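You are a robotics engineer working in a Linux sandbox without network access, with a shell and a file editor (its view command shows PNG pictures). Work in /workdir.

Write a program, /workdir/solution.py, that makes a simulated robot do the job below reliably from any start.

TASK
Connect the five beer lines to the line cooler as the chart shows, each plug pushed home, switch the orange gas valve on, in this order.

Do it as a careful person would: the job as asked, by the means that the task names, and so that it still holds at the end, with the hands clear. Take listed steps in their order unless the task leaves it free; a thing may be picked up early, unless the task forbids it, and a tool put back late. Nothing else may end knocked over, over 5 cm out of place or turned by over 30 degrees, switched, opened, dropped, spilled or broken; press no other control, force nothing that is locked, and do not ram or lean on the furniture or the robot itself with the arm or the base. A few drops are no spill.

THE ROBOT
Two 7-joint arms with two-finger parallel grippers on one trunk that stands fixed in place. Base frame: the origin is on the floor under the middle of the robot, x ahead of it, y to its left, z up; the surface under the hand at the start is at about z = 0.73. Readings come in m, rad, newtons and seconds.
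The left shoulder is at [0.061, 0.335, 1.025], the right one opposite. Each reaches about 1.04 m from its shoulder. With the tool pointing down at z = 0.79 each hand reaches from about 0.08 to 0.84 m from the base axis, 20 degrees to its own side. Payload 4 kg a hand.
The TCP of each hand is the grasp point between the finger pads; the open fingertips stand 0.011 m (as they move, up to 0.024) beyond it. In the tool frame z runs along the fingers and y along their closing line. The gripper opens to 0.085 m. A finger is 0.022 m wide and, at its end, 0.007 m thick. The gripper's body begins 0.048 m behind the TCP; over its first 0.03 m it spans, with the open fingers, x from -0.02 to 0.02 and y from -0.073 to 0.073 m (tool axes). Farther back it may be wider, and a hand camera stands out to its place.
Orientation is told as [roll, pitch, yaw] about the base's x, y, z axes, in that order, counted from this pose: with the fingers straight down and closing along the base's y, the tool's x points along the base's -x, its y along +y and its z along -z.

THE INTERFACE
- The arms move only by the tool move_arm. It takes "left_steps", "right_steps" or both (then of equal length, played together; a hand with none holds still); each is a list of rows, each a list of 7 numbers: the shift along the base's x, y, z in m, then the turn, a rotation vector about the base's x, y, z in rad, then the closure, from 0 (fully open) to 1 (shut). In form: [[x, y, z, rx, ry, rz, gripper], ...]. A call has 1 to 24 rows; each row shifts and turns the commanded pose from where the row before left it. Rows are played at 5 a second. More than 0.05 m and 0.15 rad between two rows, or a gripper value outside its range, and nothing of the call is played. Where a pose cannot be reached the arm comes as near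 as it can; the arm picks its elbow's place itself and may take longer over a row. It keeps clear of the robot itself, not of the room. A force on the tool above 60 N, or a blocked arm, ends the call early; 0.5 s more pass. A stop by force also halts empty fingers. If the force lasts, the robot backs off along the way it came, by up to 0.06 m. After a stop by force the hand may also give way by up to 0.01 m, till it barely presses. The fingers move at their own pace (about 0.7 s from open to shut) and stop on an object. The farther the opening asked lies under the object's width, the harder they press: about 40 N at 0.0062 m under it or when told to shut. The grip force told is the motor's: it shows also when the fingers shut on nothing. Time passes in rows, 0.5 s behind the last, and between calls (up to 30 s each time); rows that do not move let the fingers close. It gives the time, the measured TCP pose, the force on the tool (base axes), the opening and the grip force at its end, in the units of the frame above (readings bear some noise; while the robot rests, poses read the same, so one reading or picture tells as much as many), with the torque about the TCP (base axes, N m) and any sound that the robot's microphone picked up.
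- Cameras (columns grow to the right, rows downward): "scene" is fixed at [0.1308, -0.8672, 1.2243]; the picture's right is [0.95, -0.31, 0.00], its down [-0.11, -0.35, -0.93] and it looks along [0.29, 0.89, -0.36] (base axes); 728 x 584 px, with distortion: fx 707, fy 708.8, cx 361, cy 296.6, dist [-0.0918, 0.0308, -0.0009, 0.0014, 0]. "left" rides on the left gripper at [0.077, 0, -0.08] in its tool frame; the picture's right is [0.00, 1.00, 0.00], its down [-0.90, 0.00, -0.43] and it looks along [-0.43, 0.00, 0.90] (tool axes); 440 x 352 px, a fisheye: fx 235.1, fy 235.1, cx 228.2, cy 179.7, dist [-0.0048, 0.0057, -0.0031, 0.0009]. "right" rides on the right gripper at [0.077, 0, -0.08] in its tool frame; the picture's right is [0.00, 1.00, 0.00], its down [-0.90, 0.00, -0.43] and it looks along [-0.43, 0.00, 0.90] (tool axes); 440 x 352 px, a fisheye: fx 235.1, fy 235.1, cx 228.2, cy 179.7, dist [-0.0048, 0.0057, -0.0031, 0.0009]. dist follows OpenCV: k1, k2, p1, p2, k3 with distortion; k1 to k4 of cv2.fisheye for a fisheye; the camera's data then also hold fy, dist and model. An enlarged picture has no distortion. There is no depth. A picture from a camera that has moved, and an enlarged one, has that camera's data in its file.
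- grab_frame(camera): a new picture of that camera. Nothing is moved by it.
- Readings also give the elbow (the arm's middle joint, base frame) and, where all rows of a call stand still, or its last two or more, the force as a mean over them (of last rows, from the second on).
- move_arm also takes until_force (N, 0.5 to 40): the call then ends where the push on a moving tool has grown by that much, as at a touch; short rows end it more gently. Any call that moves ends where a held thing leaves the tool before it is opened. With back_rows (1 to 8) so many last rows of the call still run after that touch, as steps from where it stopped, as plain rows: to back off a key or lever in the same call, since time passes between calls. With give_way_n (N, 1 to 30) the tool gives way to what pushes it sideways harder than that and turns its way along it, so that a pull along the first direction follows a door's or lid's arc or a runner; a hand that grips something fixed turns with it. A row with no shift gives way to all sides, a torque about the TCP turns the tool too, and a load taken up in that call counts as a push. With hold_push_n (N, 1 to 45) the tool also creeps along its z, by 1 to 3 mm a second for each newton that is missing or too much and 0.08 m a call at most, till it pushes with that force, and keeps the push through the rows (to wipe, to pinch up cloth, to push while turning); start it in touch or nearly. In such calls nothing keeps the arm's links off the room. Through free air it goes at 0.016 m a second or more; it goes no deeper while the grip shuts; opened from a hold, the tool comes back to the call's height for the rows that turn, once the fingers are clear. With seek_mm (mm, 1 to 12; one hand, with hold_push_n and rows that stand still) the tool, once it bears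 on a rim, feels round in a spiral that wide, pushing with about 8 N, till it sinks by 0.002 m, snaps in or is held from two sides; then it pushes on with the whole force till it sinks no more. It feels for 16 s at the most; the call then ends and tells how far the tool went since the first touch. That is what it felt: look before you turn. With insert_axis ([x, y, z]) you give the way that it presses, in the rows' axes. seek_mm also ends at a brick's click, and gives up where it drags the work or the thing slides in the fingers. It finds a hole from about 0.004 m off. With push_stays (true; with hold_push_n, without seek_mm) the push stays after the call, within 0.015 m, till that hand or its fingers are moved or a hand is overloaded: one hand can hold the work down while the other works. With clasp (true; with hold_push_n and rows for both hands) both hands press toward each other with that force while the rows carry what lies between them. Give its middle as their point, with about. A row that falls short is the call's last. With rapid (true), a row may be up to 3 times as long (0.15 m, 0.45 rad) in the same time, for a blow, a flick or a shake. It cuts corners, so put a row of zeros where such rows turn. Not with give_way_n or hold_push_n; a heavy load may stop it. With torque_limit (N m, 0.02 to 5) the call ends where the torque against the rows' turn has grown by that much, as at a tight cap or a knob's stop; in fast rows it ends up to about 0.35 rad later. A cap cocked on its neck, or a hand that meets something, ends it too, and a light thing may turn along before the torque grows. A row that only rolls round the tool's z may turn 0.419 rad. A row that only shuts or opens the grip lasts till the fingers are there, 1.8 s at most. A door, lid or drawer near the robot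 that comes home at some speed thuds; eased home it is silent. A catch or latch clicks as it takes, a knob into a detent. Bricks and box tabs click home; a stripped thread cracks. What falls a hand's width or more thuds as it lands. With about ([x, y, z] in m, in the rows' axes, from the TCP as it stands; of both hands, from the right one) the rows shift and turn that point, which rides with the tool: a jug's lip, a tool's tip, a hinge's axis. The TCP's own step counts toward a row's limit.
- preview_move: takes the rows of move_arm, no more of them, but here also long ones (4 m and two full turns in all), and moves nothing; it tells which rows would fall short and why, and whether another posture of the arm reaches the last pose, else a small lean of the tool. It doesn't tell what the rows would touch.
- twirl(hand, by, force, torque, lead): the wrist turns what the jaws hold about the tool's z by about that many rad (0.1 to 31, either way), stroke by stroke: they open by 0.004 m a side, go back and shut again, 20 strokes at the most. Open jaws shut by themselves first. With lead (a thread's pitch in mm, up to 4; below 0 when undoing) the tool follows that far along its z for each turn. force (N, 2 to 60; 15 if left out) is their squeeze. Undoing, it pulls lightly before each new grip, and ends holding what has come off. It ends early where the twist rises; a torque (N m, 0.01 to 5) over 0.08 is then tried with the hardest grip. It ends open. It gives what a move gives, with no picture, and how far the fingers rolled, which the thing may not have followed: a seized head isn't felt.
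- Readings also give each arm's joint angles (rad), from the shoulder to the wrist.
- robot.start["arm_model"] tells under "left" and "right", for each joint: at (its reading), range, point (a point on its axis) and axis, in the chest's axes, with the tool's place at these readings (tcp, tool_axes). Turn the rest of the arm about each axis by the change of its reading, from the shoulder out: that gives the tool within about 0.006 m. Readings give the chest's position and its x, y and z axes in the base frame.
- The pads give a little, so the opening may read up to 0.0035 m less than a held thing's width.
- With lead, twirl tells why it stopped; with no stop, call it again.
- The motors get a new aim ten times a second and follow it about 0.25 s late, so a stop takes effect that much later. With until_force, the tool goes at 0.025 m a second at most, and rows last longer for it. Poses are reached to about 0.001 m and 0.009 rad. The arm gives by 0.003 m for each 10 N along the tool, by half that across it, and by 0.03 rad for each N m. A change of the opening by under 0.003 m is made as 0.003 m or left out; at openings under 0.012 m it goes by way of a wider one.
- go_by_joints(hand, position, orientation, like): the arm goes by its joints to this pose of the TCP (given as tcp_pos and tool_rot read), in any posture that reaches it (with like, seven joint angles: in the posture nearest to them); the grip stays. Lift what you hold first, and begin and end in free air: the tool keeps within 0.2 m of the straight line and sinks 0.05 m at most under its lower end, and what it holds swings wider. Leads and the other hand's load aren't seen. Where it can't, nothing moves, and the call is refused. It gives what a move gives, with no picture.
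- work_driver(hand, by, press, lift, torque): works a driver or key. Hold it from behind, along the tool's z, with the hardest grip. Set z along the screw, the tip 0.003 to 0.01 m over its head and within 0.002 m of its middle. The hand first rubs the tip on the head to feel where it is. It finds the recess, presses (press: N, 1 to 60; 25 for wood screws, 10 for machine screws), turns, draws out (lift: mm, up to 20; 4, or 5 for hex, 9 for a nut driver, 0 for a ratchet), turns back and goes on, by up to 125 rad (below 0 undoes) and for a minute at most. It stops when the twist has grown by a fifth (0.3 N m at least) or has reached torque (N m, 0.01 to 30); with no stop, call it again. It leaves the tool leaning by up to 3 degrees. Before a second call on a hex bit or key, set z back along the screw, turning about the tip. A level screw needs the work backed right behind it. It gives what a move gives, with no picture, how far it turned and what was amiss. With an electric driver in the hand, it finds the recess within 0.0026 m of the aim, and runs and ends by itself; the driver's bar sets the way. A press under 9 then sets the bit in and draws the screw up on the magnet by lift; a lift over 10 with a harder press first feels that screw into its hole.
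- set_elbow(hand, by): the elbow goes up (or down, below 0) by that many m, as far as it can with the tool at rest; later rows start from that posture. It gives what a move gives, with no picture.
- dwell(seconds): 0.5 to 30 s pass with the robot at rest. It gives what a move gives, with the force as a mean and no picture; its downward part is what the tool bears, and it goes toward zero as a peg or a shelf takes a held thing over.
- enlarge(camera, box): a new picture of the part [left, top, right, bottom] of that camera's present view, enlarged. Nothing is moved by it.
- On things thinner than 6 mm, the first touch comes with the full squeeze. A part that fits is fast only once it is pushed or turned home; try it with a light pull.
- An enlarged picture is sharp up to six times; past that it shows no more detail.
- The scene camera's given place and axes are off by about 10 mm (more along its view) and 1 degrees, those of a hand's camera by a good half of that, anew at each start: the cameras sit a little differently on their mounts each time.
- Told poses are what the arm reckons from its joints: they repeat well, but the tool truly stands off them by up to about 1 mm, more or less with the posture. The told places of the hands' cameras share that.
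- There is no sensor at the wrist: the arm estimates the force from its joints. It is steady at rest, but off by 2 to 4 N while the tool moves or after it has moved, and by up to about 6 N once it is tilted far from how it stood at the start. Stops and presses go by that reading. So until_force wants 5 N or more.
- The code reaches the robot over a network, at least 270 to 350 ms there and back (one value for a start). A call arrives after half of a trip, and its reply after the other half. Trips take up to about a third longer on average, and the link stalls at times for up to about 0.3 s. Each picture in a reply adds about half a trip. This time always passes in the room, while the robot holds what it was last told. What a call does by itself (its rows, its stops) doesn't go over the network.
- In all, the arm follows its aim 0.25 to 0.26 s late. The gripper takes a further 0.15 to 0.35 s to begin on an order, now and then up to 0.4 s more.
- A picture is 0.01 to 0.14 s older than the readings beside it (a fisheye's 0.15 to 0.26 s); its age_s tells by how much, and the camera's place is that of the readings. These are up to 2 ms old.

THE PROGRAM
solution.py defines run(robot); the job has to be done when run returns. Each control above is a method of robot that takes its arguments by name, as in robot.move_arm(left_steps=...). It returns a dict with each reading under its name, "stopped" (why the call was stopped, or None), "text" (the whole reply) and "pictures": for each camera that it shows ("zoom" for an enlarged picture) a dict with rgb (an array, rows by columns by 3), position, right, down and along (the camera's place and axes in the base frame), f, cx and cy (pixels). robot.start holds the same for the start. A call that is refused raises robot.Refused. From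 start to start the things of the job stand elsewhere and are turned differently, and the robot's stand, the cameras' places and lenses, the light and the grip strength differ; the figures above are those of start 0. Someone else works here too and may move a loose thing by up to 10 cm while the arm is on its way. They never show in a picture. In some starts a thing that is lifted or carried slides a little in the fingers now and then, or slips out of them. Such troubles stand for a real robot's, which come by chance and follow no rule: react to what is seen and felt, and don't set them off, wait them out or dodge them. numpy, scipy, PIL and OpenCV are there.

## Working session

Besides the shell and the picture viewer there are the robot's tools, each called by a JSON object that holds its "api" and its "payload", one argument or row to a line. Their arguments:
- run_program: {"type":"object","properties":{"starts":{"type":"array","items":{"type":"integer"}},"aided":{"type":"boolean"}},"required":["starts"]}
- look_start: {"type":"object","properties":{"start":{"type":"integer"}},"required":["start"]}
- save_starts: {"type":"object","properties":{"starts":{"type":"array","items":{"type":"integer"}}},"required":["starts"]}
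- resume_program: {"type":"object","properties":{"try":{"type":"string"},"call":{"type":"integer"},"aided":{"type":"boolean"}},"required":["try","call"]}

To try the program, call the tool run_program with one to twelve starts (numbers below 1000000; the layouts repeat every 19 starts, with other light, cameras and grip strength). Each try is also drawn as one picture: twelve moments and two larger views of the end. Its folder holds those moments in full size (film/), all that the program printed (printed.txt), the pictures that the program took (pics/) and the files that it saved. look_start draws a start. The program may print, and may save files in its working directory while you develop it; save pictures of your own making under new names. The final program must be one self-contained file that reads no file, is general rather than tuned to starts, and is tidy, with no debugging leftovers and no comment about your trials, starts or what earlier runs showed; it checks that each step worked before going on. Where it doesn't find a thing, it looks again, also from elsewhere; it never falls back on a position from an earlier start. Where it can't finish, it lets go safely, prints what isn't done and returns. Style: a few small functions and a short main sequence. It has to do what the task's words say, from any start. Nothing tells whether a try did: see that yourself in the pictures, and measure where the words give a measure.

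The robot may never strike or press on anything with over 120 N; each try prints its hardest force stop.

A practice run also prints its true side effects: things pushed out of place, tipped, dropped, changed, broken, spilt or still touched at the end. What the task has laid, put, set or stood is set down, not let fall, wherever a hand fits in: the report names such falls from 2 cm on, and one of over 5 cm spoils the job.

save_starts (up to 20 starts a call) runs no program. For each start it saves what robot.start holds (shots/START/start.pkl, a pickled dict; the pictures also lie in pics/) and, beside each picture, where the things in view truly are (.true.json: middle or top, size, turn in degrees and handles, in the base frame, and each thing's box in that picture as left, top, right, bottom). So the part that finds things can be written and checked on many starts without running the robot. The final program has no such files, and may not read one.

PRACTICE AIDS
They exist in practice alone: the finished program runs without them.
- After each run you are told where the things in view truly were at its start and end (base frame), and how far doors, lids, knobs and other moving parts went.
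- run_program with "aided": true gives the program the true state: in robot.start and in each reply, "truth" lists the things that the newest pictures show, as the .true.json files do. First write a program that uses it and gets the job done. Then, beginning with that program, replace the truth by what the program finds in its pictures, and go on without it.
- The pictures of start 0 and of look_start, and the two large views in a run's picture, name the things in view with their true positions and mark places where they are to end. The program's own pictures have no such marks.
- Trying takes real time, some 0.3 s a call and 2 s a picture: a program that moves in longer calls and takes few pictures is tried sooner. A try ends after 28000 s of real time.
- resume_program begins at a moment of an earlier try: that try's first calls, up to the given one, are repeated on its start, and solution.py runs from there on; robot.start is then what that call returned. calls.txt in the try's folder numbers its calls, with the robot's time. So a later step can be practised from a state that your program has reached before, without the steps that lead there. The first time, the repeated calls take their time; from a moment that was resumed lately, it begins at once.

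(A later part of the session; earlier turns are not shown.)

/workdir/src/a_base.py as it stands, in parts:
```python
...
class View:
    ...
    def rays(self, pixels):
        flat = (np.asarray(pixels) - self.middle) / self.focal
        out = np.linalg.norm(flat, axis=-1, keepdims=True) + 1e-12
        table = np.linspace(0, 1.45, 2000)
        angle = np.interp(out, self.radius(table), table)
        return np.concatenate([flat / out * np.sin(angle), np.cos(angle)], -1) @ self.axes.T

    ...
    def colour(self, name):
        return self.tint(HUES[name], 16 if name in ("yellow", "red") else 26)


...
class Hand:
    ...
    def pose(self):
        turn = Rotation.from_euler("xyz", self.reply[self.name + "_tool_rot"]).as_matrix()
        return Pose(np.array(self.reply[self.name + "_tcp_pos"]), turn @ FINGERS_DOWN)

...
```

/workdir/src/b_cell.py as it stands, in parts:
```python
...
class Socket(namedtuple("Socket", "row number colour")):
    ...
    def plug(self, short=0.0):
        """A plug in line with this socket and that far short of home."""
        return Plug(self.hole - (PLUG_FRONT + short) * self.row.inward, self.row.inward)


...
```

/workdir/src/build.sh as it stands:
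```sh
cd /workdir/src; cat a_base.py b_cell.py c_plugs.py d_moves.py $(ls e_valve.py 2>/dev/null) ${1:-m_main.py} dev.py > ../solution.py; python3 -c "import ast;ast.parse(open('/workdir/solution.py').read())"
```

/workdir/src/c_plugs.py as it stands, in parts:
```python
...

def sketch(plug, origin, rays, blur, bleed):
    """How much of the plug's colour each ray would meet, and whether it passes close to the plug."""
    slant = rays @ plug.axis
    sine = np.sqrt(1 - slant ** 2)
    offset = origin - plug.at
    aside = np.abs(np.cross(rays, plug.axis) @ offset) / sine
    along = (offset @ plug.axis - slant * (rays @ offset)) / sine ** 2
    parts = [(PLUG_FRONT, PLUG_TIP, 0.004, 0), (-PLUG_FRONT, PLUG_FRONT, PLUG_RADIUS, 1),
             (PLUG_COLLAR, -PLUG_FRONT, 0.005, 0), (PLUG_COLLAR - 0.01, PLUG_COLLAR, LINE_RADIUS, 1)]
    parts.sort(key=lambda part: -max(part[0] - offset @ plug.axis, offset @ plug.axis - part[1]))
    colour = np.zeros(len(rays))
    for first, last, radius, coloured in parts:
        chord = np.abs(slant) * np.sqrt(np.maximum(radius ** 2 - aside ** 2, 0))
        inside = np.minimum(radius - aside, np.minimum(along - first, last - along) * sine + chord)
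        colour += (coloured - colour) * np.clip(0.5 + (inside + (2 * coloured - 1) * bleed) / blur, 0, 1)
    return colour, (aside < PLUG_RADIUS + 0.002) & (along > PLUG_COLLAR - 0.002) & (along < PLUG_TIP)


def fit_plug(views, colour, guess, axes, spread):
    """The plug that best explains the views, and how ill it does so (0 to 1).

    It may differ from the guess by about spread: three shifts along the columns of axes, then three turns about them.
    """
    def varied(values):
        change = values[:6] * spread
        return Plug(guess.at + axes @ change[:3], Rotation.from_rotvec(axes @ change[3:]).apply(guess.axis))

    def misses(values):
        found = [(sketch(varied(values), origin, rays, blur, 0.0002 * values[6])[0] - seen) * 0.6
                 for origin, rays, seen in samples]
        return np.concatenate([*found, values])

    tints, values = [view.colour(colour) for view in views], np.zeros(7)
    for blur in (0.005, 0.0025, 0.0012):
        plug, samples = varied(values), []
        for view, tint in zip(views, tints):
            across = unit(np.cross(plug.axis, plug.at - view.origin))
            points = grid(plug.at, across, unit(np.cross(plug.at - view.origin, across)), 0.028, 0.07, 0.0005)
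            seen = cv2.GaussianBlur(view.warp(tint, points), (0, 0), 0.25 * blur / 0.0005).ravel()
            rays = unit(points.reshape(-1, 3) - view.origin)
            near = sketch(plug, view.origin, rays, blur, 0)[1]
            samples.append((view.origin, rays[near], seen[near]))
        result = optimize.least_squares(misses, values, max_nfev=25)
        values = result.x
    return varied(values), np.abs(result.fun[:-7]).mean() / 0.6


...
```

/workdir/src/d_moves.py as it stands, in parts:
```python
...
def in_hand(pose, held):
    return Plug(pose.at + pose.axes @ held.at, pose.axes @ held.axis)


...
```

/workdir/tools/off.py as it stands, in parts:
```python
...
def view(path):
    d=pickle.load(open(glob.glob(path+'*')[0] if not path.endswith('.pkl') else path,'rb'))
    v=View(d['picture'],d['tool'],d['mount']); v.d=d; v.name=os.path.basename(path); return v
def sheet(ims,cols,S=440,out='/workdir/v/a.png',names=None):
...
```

```bash
cd /workdir; cut -c1-330 runs/009_start0/printed.txt | head -8; sed 's/stops so far: [0-9]*//' runs/008_start0/printed.txt | cut -c1-200 | grep -v push_home | sed -n 75,140p
```

```text
['stopped', 'text', 'time', 'left_tcp_pos', 'left_tool_rot', 'left_wrist_force', 'left_ft_torque', 'left_finger_gap', 'left_grasp_force', 'left_joint angles', 'left_elbow', 'right_tcp_pos', 'right_tool_rot', 'right_wrist_force', 'right_ft_torque', 'right_finger_gap', 'right_grasp_force', 'right_joint angles', 'right_elbow', 'che
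 191.3 [ 0.5119 -0.2118  0.7901] [-0.002 -0.351  0.   ] [-1.1, 2.0, 1.0] 
goto 193.1 [ 0.5327 -0.2105  0.7895] [-0.002 -0.351  0.   ] [-0.3, 3.4, -0.4] 
goto 194.7 [ 0.5327 -0.2105  0.7894] [-0.002 -0.351  0.   ] [-0.2, 3.4, -0.4] 
SEEK 0 0 208.7 [ 0.552  -0.2108  0.7902] [-0.009 -0.302  0.014] [-1.1, 2.2, -0.2] the left tool went since the first touch: [0.0055, 0.0, 0.0012]|stopped in row 2 (left hand): it sank and bears again, or is held from two sides; the commanded pose is now the measured one
back 210.8 [ 0.5285 -0.2108  0.7904] [-0.009 -0.302  0.012] [2.3, 1.2, 0.6] 
goto 212.4 [ 0.5328 -0.2088  0.7886] [-0.009 -0.302  0.012] [0.0, 1.7, 1.4] 
goto 214.1 [ 0.5326 -0.209   0.7899] [-0.009 -0.302  0.012] [-0.6, 0.9, 0.7] 
HELD Plug(at=array([-0.0012,  0.0003,  0.022 ]), axis=array([-0.9393,  0.    ,  0.343 ])) Plug(at=array([-0.001 ,  0.0001,  0.0218]), axis=array([-0.9375,  0.    ,  0.348 ]))
HOLE [0.  0.3 0.4]
   m112 191.6 connect l n3 [ 0.5341 -0.2112  0.7909] [-0.   -0.    0.35] e [ 0.5 -0.4  0.7] F [0.9 1.2 1.2] 0.0148 sw 0.48   
RIM
   m171 258.9 connect l n1 [ 0.5475 -0.2269  0.7924] [-0.01 -0.04  0.11] e [ 0.1 -1.4  0.4] F [-0.6  3.9 -0.7] 0.0148 sw 0.64   
   m172 261.1 let_go l n3 [ 0.5474 -0.2274  0.793 ] [-0.02 -0.04  0.11] e [ 0.  -1.9  1. ] F [ 1.3  2.2 -0.5] 0.0236 sw 0.64   
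   m173 262.9 let_go l n4 [ 0.5421 -0.2246  0.8416] [-0.02 -0.05  0.12] e [ 0.2 -1.2 -0.1] F [-0.7  0.2  0.9] 0.0236 sw 0.63   
  PIC v026_connect call 174
HOME [22.9 -5.4  0. ] 0.235
   m175 266.9 find_plug l n11 [ 0.4535 -0.1067  0.9443] [ 0.6   0.   -0.26] e [-0.5 -1.5 -0.3] F [ 1.4  0.4 -0.4] 0.0236 sw 0.6 [ 0.4  0.9 -0.7  1.   0.3  1.4  1.6]  
  PIC v027_find_plug call 176
  find_plug -> [ 0.5424 -0.2076  0.7372] yaw 21 rise 0.0 err [-0.9 -0.9  0.2] tilt 90 of 2
   m177 271.2 close_in l n10 [ 0.5101 -0.2211  0.8262] [0.36 0.   0.35] e [ 0.1 -1.  -0.4] F [-0.1  2.9  1.2] 0.0236 sw 0.41 [ 0.9  1.2 -0.4  0.7  0.7  1.3  1.5]  
  PIC v028_close_in call 178
  close_in -> [ 0.5427 -0.2079  0.7372] yaw 21 rise -1.2 err [-0.6 -1.1  0.1] tilt 90 grasp [0.36 0.   0.33] True
   m179 274.3 seize l n4 [ 0.5031 -0.224   0.784 ] [0.37 0.01 0.33] e [-0.2 -1.1 -0.5] F [0.5 2.8 0.1] 0.0236 sw 0.42   
   m180 276.9 seize l n8 [ 0.5088 -0.2216  0.7622] [0.36 0.01 0.33] e [-3.5 -2.2  6.1] F [1.2 2.6 0.5] 0.0236 sw 0.42  stopped in row 8 (left hand): the force on the tool changed by as much as was ask
  seize -> (False, (-0.024, 0.024))
   m181 278.3 let_go l n3 [ 0.5091 -0.2215  0.7626] [0.36 0.   0.32] e [0.3 0.1 0.4] F [-0.1  2.7  0.6] 0.0236 sw 0.41   
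   m182 280.0 let_go l n4 [ 0.4951 -0.2276  0.8096] [0.36 0.   0.33] e [ 1.1 -0.1  0. ] F [-0.5  0.3 -0.7] 0.0236 sw 0.42   
   m183 283.0 find_plug l n10 [ 0.5414 -0.22    0.9453] [ 0.66 -0.22 -0.22] e [1.2 0.4 0.7] F [0.4 1.2 0.5] 0.0236 sw 0.65 [ 0.6  1.1 -0.7  0.6  0.4  1.4  1.6]  
  PIC v029_find_plug call 184
  find_plug -> [ 0.5454 -0.2244  0.7372] yaw -1 rise 0.0 err [-0.6 -0.5 -0.8] tilt 86 of 2
   m185 287.6 close_in l n12 [ 0.5113 -0.2235  0.8271] [-0.02 -0.    0.35] e [0.6 0.2 0.5] F [0.3 2.5 0.4] 0.0236 sw 0.42 [ 0.8  1.1 -0.4  0.9  0.8  1.1  1.8]  
  PIC v030_close_in call 186
  close_in -> [ 0.5451 -0.2245  0.7378] yaw -0 rise -3.6 err [-0.9 -0.5 -0.5] tilt 86 grasp [-0.01  0.    0.29] True
   m187 290.5 seize l n4 [ 0.5068 -0.2242  0.7854] [-0.01 -0.01  0.29] e [ 1.5 -0.   0.6] F [0.8 1.5 0.6] 0.0184 sw 0.47   
   m188 293.3 seize l n8 [ 0.5129 -0.2254  0.7642] [-0.01 -0.01  0.29] e [-0.9 -1.2  8.2] F [0.7 2.5 0.1] 0.0184 sw 0.46  stopped in row 8 (left hand): the force on the tool changed by as much as was 
  seize -> (False, (-0.024, 0.019))
   m189 295.1 let_go l n3 [ 0.5125 -0.2239  0.7642] [-0.01 -0.01  0.29] e [-0.4  1.5  0. ] F [0.7 0.5 0.3] 0.0236 sw 0.46   
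   m190 296.9 let_go l n4 [ 0.4984 -0.2233  0.8119] [-0.01 -0.    0.29] e [-0.1  1.6 -0.2] F [ 1.2  0.1 -1.6] 0.0236 sw 0.46   
   m191 300.1 find_plug l n12 [ 0.5398 -0.2169  0.945 ] [ 0.65 -0.21 -0.23] e [-0.1  1.4  0.4] F [-0.3  1.   0. ] 0.0236 sw 0.65 [ 0.6  1.1 -0.7  0.6  0.4  1.4  1.6]  
  PIC v031_find_plug call 192
  find_plug -> [ 0.5455 -0.2237  0.7372] yaw -1 rise 0.0 err [-0.5  0.2 -0.8] tilt 86 of 2
   m193 304.8 close_in l n12 [ 0.511  -0.2217  0.8272] [-0.01  0.    0.35] e [0.1 1.5 0.6] F [ 0.7  2.2 -0.8] 0.0236 sw 0.41 [ 0.8  1.1 -0.4  0.9  0.8  1.1  1.8]  
  PIC v032_close_in call 194
  close_in -> [ 0.5452 -0.2239  0.7378] yaw 0 rise -3.8 err [-0.8  0.1 -0.6] tilt 86 grasp [0.   0.   0.28] True
   m195 307.8 seize l n4 [ 0.5297 -0.2217  0.7852] [0.   0.   0.28] e [0.2 2.3 0.4] F [0.  1.3 0.4] 0.0184 sw 0.45   
   m196 310.2 seize l n8 [ 0.5349 -0.2232  0.7709] [0.   0.   0.28] e [-3.   0.8 14.9] F [ 1.5  1.4 -0.7] 0.0184 sw 0.45  stopped in row 7 (left hand): the force on the tool changed by as much as was 
  seize -> (False, (0, 0.019))
   m197 312.1 let_go l n3 [ 0.5342 -0.2222  0.771 ] [0.   0.   0.28] e [-0.7  1.   0.1] F [ 1.   1.7 -1.5] 0.0236 sw 0.46   
   m198 313.8 let_go l n4 [ 0.52   -0.2227  0.8186] [0.   0.   0.28] e [-1.1  0.7 -0.4] F [ 1.7  0.2 -2.1] 0.0236 sw 0.45   
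   m199 317.1 find_plug l n12 [ 0.5404 -0.2171  0.944 ] [ 0.65 -0.21 -0.23] e [ 0.3  0.7 -0.6] F [-1.1  1.6 -0.7] 0.0236 sw 0.63 [ 0.6  1.1 -0.6  0.5  0.3  1.4  1.6]  
  PIC v033_find_plug call 200
  find_plug -> [ 0.5455 -0.2233  0.7372] yaw -1 rise 0.0 err [-0.5 -0.4 -0.8] tilt 86 of 2
   m201 321.7 close_in l n12 [ 0.5098 -0.222   0.8264] [-0.01  0.    0.35] e [-1.   1.  -0.2] F [0.7 1.9 1.4] 0.0236 sw 0.39 [ 0.9  1.1 -0.4  0.9  0.8  1.1  1.8]  
  PIC v034_close_in call 202
  close_in -> [ 0.5451 -0.2236  0.7378] yaw 1 rise -3.8 err [-0.9 -0.6 -0.5] tilt 86 grasp [0.01 0.   0.28] True
   m203 324.8 seize l n4 [ 0.4932 -0.2234  0.7846] [ 0.01 -0.    0.29] e [-0.3  0.7 -0.2] F [ 0.   0.3 -0.2] 0.0236 sw 0.41   
   m204 327.3 seize l n8 [ 0.5007 -0.2229  0.7562] [ 0.01 -0.    0.29] e [-1.1  1.1  0.2] F [0.5 2.2 1.6] 0.0236 sw 0.41   
   m205 329.2 seize l n1 [ 0.5103 -0.2256  0.7564] [ 0.01 -0.    0.28] e [-27.5  -1.9  -0.3] F [1.4 2.  1.3] 0.0236 sw 0.42  stopped in row 1 (left hand): the force on the tool changed by as much as w
  seize -> (False, (-0.036, 0.024))
   m206 330.8 let_go l n3 [ 0.5098 -0.2261  0.7563] [ 0.   -0.    0.28] e [-0.5 -0.5 -0.1] F [2.2 2.5 1.1] 0.0236 sw 0.42   
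   m207 332.4 let_go l n4 [ 0.4963 -0.2267  0.8046] [ 0.   -0.01  0.28] e [-0.4 -1.2  0.1] F [-1.   1.2  0.4] 0.0236 sw 0.42   
   m208 335.7 find_plug l n12 [ 0.5395 -0.2186  0.9448] [ 0.65 -0.22 -0.22] e [-0.6 -1.   0.2] F [-1.5  1.   0.5] 0.0236 sw 0.61 [ 0.6  1.1 -0.6  0.6  0.3  1.4  1.6]  
  PIC v035_find_plug call 209
  find_plug -> [ 0.5454 -0.2244  0.7372] yaw 6 rise 0.0 err [-0.6  0.2 -0.8] tilt 86 of 2
   m210 340.2 close_in l n11 [ 0.5098 -0.2285  0.8272] [ 0.11 -0.    0.35] e [-1.1 -0.3  0.6] F [1.2 0.7 0.2] 0.0236 sw 0.36 [ 0.9  1.1 -0.4  0.8  0.7  1.2  1.7]  
  PIC v036_close_in call 211
  close_in -> [ 0.5451 -0.2245  0.7378] yaw 7 rise -3.5 err [-1.   0.1 -0.5] tilt 86 grasp [0.12 0.   0.29] True
   m212 343.2 seize l n4 [ 0.5048 -0.2299  0.7848] [ 0.12 -0.    0.29] e [-0.7 -0.7  0. ] F [0.2 0.7 0.3] 0.0236 sw 0.39   
   m213 345.7 seize l n8 [ 0.513  -0.2294  0.757 ] [ 0.12 -0.    0.29] e [-1.  -1.2  1. ] F [-2.1  1.   3. ] 0.0236 sw 0.38   
   m214 347.6 seize l n1 [ 0.5376 -0.2257  0.7577] [ 0.12 -0.    0.29] e [-0.2 -0.3  0.2] F [0.6 1.4 0.8] 0.0236 sw 0.4   
   m215 349.5 seize l n3 [ 0.5363 -0.2263  0.7577] [ 0.12 -0.    0.29] e [-1.5 -0.9  0.2] F [-0.6 -0.2  1.6] 0.0148 sw 0.39   
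  seize -> (True, (-0.024, 0.024))
  PIC v037_connect call 216
```

```bash
cd /workdir; cat > t9.py <<'E'
import sys,time; sys.path.insert(0,'/workdir/tools')
from off import *
def render(v,plug):
    px=np.stack(np.meshgrid(np.arange(v.rgb.shape[1]),np.arange(v.rgb.shape[0])),-1).reshape(-1,2)
    c,near=sketch(plug,v.origin,v.rays(px),0.0004,0); return c.reshape(v.rgb.shape[:2]),near.reshape(v.rgb.shape[:2])
def diff(v,col,plug):
    c,near=render(v,plug); t=v.colour(col); return np.dstack([c,t,0.4*near])[::-1,::-1]*255
if __name__=='__main__':
  ims=[]
  for n,at in ((19,(-.0034,0,.0221)),(20,(-.0034,0,.0221)),(24,(-.0017,0,.0216)),(25,(-.0017,0,.0216))):
    v=view(f'/workdir/runs/008_start0/v0{n}'); pose=Pose(*v.d['pose']); held=Plug(np.array(at),np.array([-.94,0,.342]))
    p,m=fit_plug([v],'green',in_hand(pose,held),pose.axes,(.003,.001,.003,0,.07,0))
    print(n,m,(p.at-pose.at)@pose.axes,p.axis@pose.axes)
    ims+=[v.rgb[::-1,::-1][150:400,100:350]*1.5,diff(v,'green',p)[150:400,100:350]]
  sheet(ims,4,420)
E
python3 t9.py
```

```text
19 0.10190336697393026 [-0.005   0.0005  0.0243] [-0.9512  0.      0.3095]
20 0.08138158422155799 [-0.0044  0.0003  0.0232] [-0.9472  0.      0.3215]
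24 0.08535479841283733 [-0.0031  0.0004  0.0248] [-0.9483 -0.      0.3181]
25 0.0947789611075526 [-0.001   0.0001  0.0217] [-0.9382  0.      0.347 ]
```

View /workdir/v/a.png

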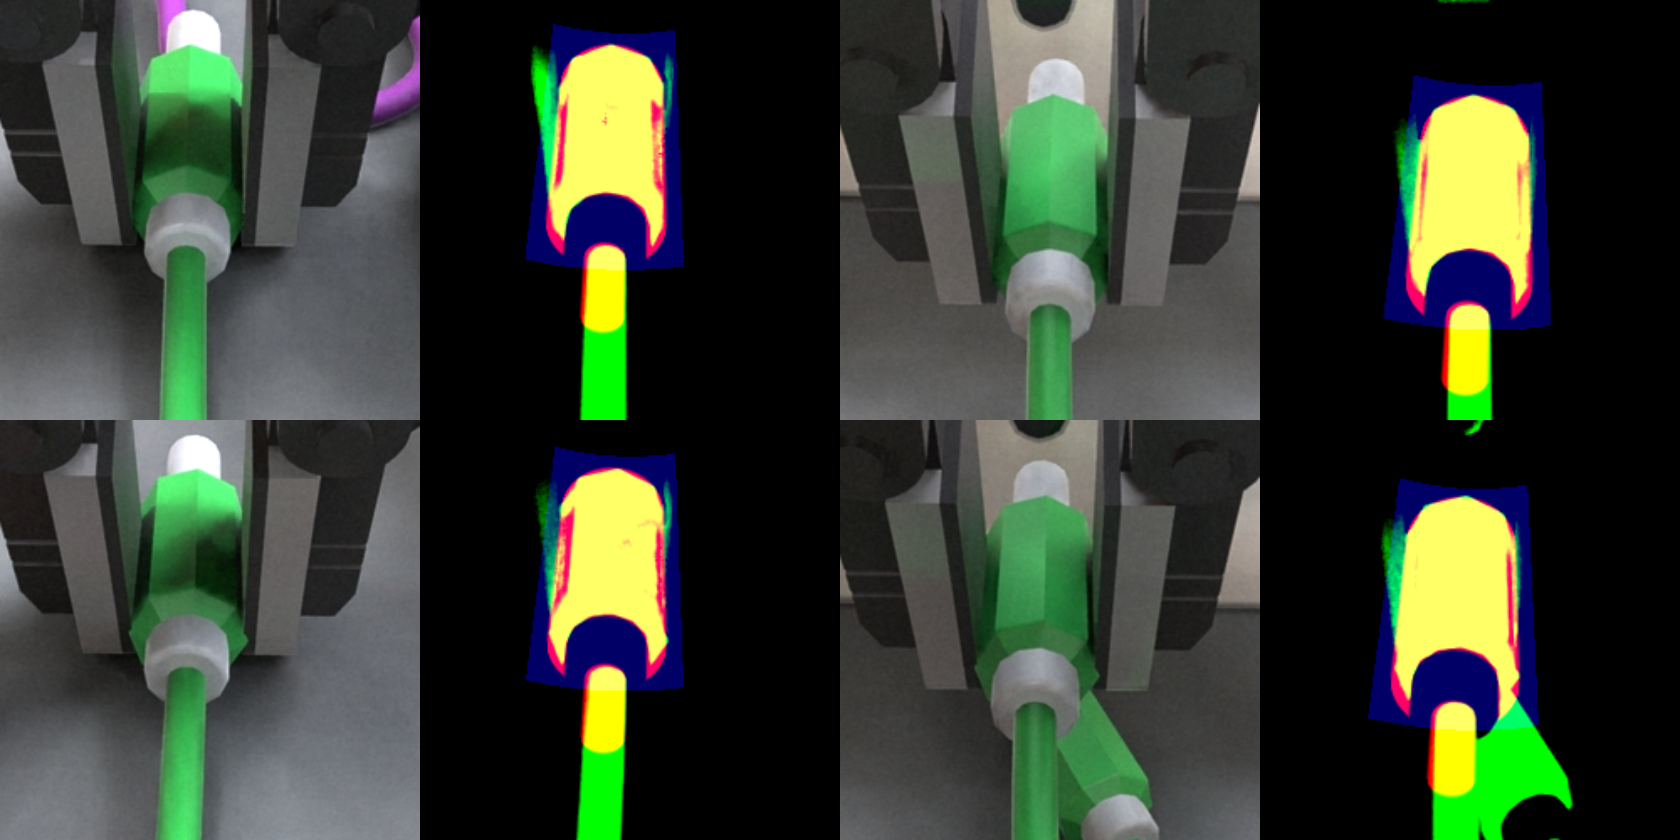

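```bash
cd /workdir/src; python3 - <<'E'
s=open('c_plugs.py').read()
s=s.replace('''def sketch(plug, origin, rays, blur, bleed):
    """How much of the plug's colour each ray would meet, and whether it passes close to the plug."""''','''def sketch(plug, origin, rays, blur, bleed):
    """How much of the plug's colour each ray would meet, and where it passes the plug: along it and aside."""''')
s=s.replace("(-PLUG_FRONT, PLUG_FRONT, PLUG_RADIUS, 1)","(-PLUG_FRONT, PLUG_FRONT, 0.97 * PLUG_RADIUS, 1)")
s=s.replace("    return colour, (aside < PLUG_RADIUS + 0.002) & (along > PLUG_COLLAR - 0.002) & (along < PLUG_TIP)","    return colour, along, aside")
s=s.replace("def fit_plug(views, colour, guess, axes, spread):","def fit_plug(views, colour, guess, axes, spread, strip=PLUG_RADIUS + 0.002):")
s=s.replace('''then three turns about them.
''','''then three turns about them.
    Only what lies within strip of its axis counts.
''')
s=s.replace("            near = sketch(plug, view.origin, rays, blur, 0)[1]\n","""            _, along, aside = sketch(plug, view.origin, rays, blur, 0)
            near = (aside < strip) & (along > PLUG_COLLAR - 0.004) & (along < PLUG_TIP + 0.003)
""")
open('c_plugs.py','w').write(s)
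E
cd ..; cat > t9.py <<'E'
import sys,time; sys.path.insert(0,'/workdir/tools')
from off import *
def render(v,plug):
    px=np.stack(np.meshgrid(np.arange(v.rgb.shape[1]),np.arange(v.rgb.shape[0])),-1).reshape(-1,2)
    c,al,asd=sketch(plug,v.origin,v.rays(px),0.0004,0); return c.reshape(v.rgb.shape[:2]),((asd<.0055)&(al>-.025)&(al<.034)).reshape(v.rgb.shape[:2])
def diff(v,col,plug):
    c,near=render(v,plug); t=v.colour(col); return np.dstack([c,t,0.4*near])[::-1,::-1]*255
if __name__=='__main__':
 for strip in (.0095,.006,.005,.004):
  for sg in (.003,.001,.0005):
   out=[]
   for n,at in ((19,(-.0034,0,.0221)),(20,(-.0034,0,.0221)),(24,(-.0017,0,.0216)),(25,(-.0017,0,.0216))):
    v=view(f'/workdir/runs/008_start0/v0{n}'); pose=Pose(*v.d['pose']); held=Plug(np.array(at),np.array([-.94,0,.342]))
    g=in_hand(pose,held)
    p,m=fit_plug([v],'green',g,pose.axes,(sg,.001,sg,0,25*sg,0),strip)
    out.append(f"{m:.3f} ax {1000*(p.at-g.at)@g.axis:5.1f} tipz {1000*(p.at+.031*p.axis-g.at-.031*g.axis)[2]:5.1f} rise {p.axis[2]-g.axis[2]:6.3f}")
   print(strip,sg,' | '.join(out))
E
python3 t9.py
```

```text
0.0095 0.003 0.091 ax   1.2 tipz   0.3 rise  0.034 | 0.075 ax   0.6 tipz   0.8 rise  0.025 | 0.077 ax   1.9 tipz  -1.3 rise  0.025 | 0.107 ax  -1.4 tipz   0.3 rise -0.003
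0.0095 0.001 0.094 ax   0.1 tipz   0.5 rise  0.021 | 0.075 ax   0.0 tipz   0.8 rise  0.016 | 0.079 ax  -0.2 tipz  -0.4 rise  0.010 | 0.105 ax  -0.5 tipz  -0.1 rise  0.003
0.0095 0.0005 0.098 ax  -0.1 tipz   0.3 rise  0.011 | 0.078 ax   0.0 tipz   0.4 rise  0.008 | 0.081 ax  -0.3 tipz  -0.4 rise  0.006 | 0.104 ax  -0.3 tipz  -0.2 rise  0.003
0.006 0.003 0.033 ax   0.1 tipz   0.6 rise  0.024 | 0.026 ax   0.2 tipz   0.9 rise  0.023 | 0.036 ax  -0.2 tipz  -0.5 rise  0.009 | 0.045 ax  -0.8 tipz  -0.0 rise  0.001
0.006 0.001 0.034 ax  -0.2 tipz   0.5 rise  0.017 | 0.027 ax   0.0 tipz   0.7 rise  0.017 | 0.038 ax  -0.4 tipz  -0.4 rise  0.007 | 0.042 ax  -0.3 tipz  -0.2 rise  0.003
0.006 0.0005 0.038 ax  -0.2 tipz   0.2 rise  0.010 | 0.032 ax   0.0 tipz   0.4 rise  0.008 | 0.040 ax  -0.4 tipz  -0.4 rise  0.005 | 0.042 ax  -0.3 tipz  -0.2 rise  0.003
0.005 0.003 0.016 ax  -0.5 tipz   0.7 rise  0.018 | 0.017 ax  -0.4 tipz   1.0 rise  0.018 | 0.017 ax  -0.6 tipz  -0.5 rise  0.004 | 0.028 ax  -0.5 tipz  -0.2 rise  0.001
0.005 0.001 0.018 ax  -0.3 tipz   0.4 rise  0.015 | 0.018 ax  -0.1 tipz   0.6 rise  0.015 | 0.017 ax  -0.5 tipz  -0.5 rise  0.005 | 0.027 ax  -0.3 tipz  -0.3 rise  0.003
0.005 0.0005 0.022 ax  -0.2 tipz   0.1 rise  0.009 | 0.022 ax  -0.0 tipz   0.3 rise  0.007 | 0.020 ax  -0.5 tipz  -0.5 rise  0.004 | 0.026 ax  -0.3 tipz  -0.3 rise  0.002
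0.004 0.003 0.015 ax  -0.3 tipz   0.6 rise  0.019 | 0.016 ax  -0.2 tipz   0.9 rise  0.018 | 0.016 ax  -0.5 tipz  -0.6 rise  0.005 | 0.021 ax  -0.3 tipz  -0.3 rise  0.003
0.004 0.001 0.017 ax  -0.3 tipz   0.3 rise  0.014 | 0.018 ax  -0.1 tipz   0.6 rise  0.014 | 0.016 ax  -0.5 tipz  -0.5 rise  0.005 | 0.020 ax  -0.3 tipz  -0.3 rise  0.003
0.004 0.0005 0.020 ax  -0.2 tipz   0.1 rise  0.008 | 0.021 ax  -0.0 tipz   0.2 rise  0.006 | 0.019 ax  -0.4 tipz  -0.5 rise  0.004 | 0.020 ax  -0.3 tipz  -0.3 rise  0.002
```

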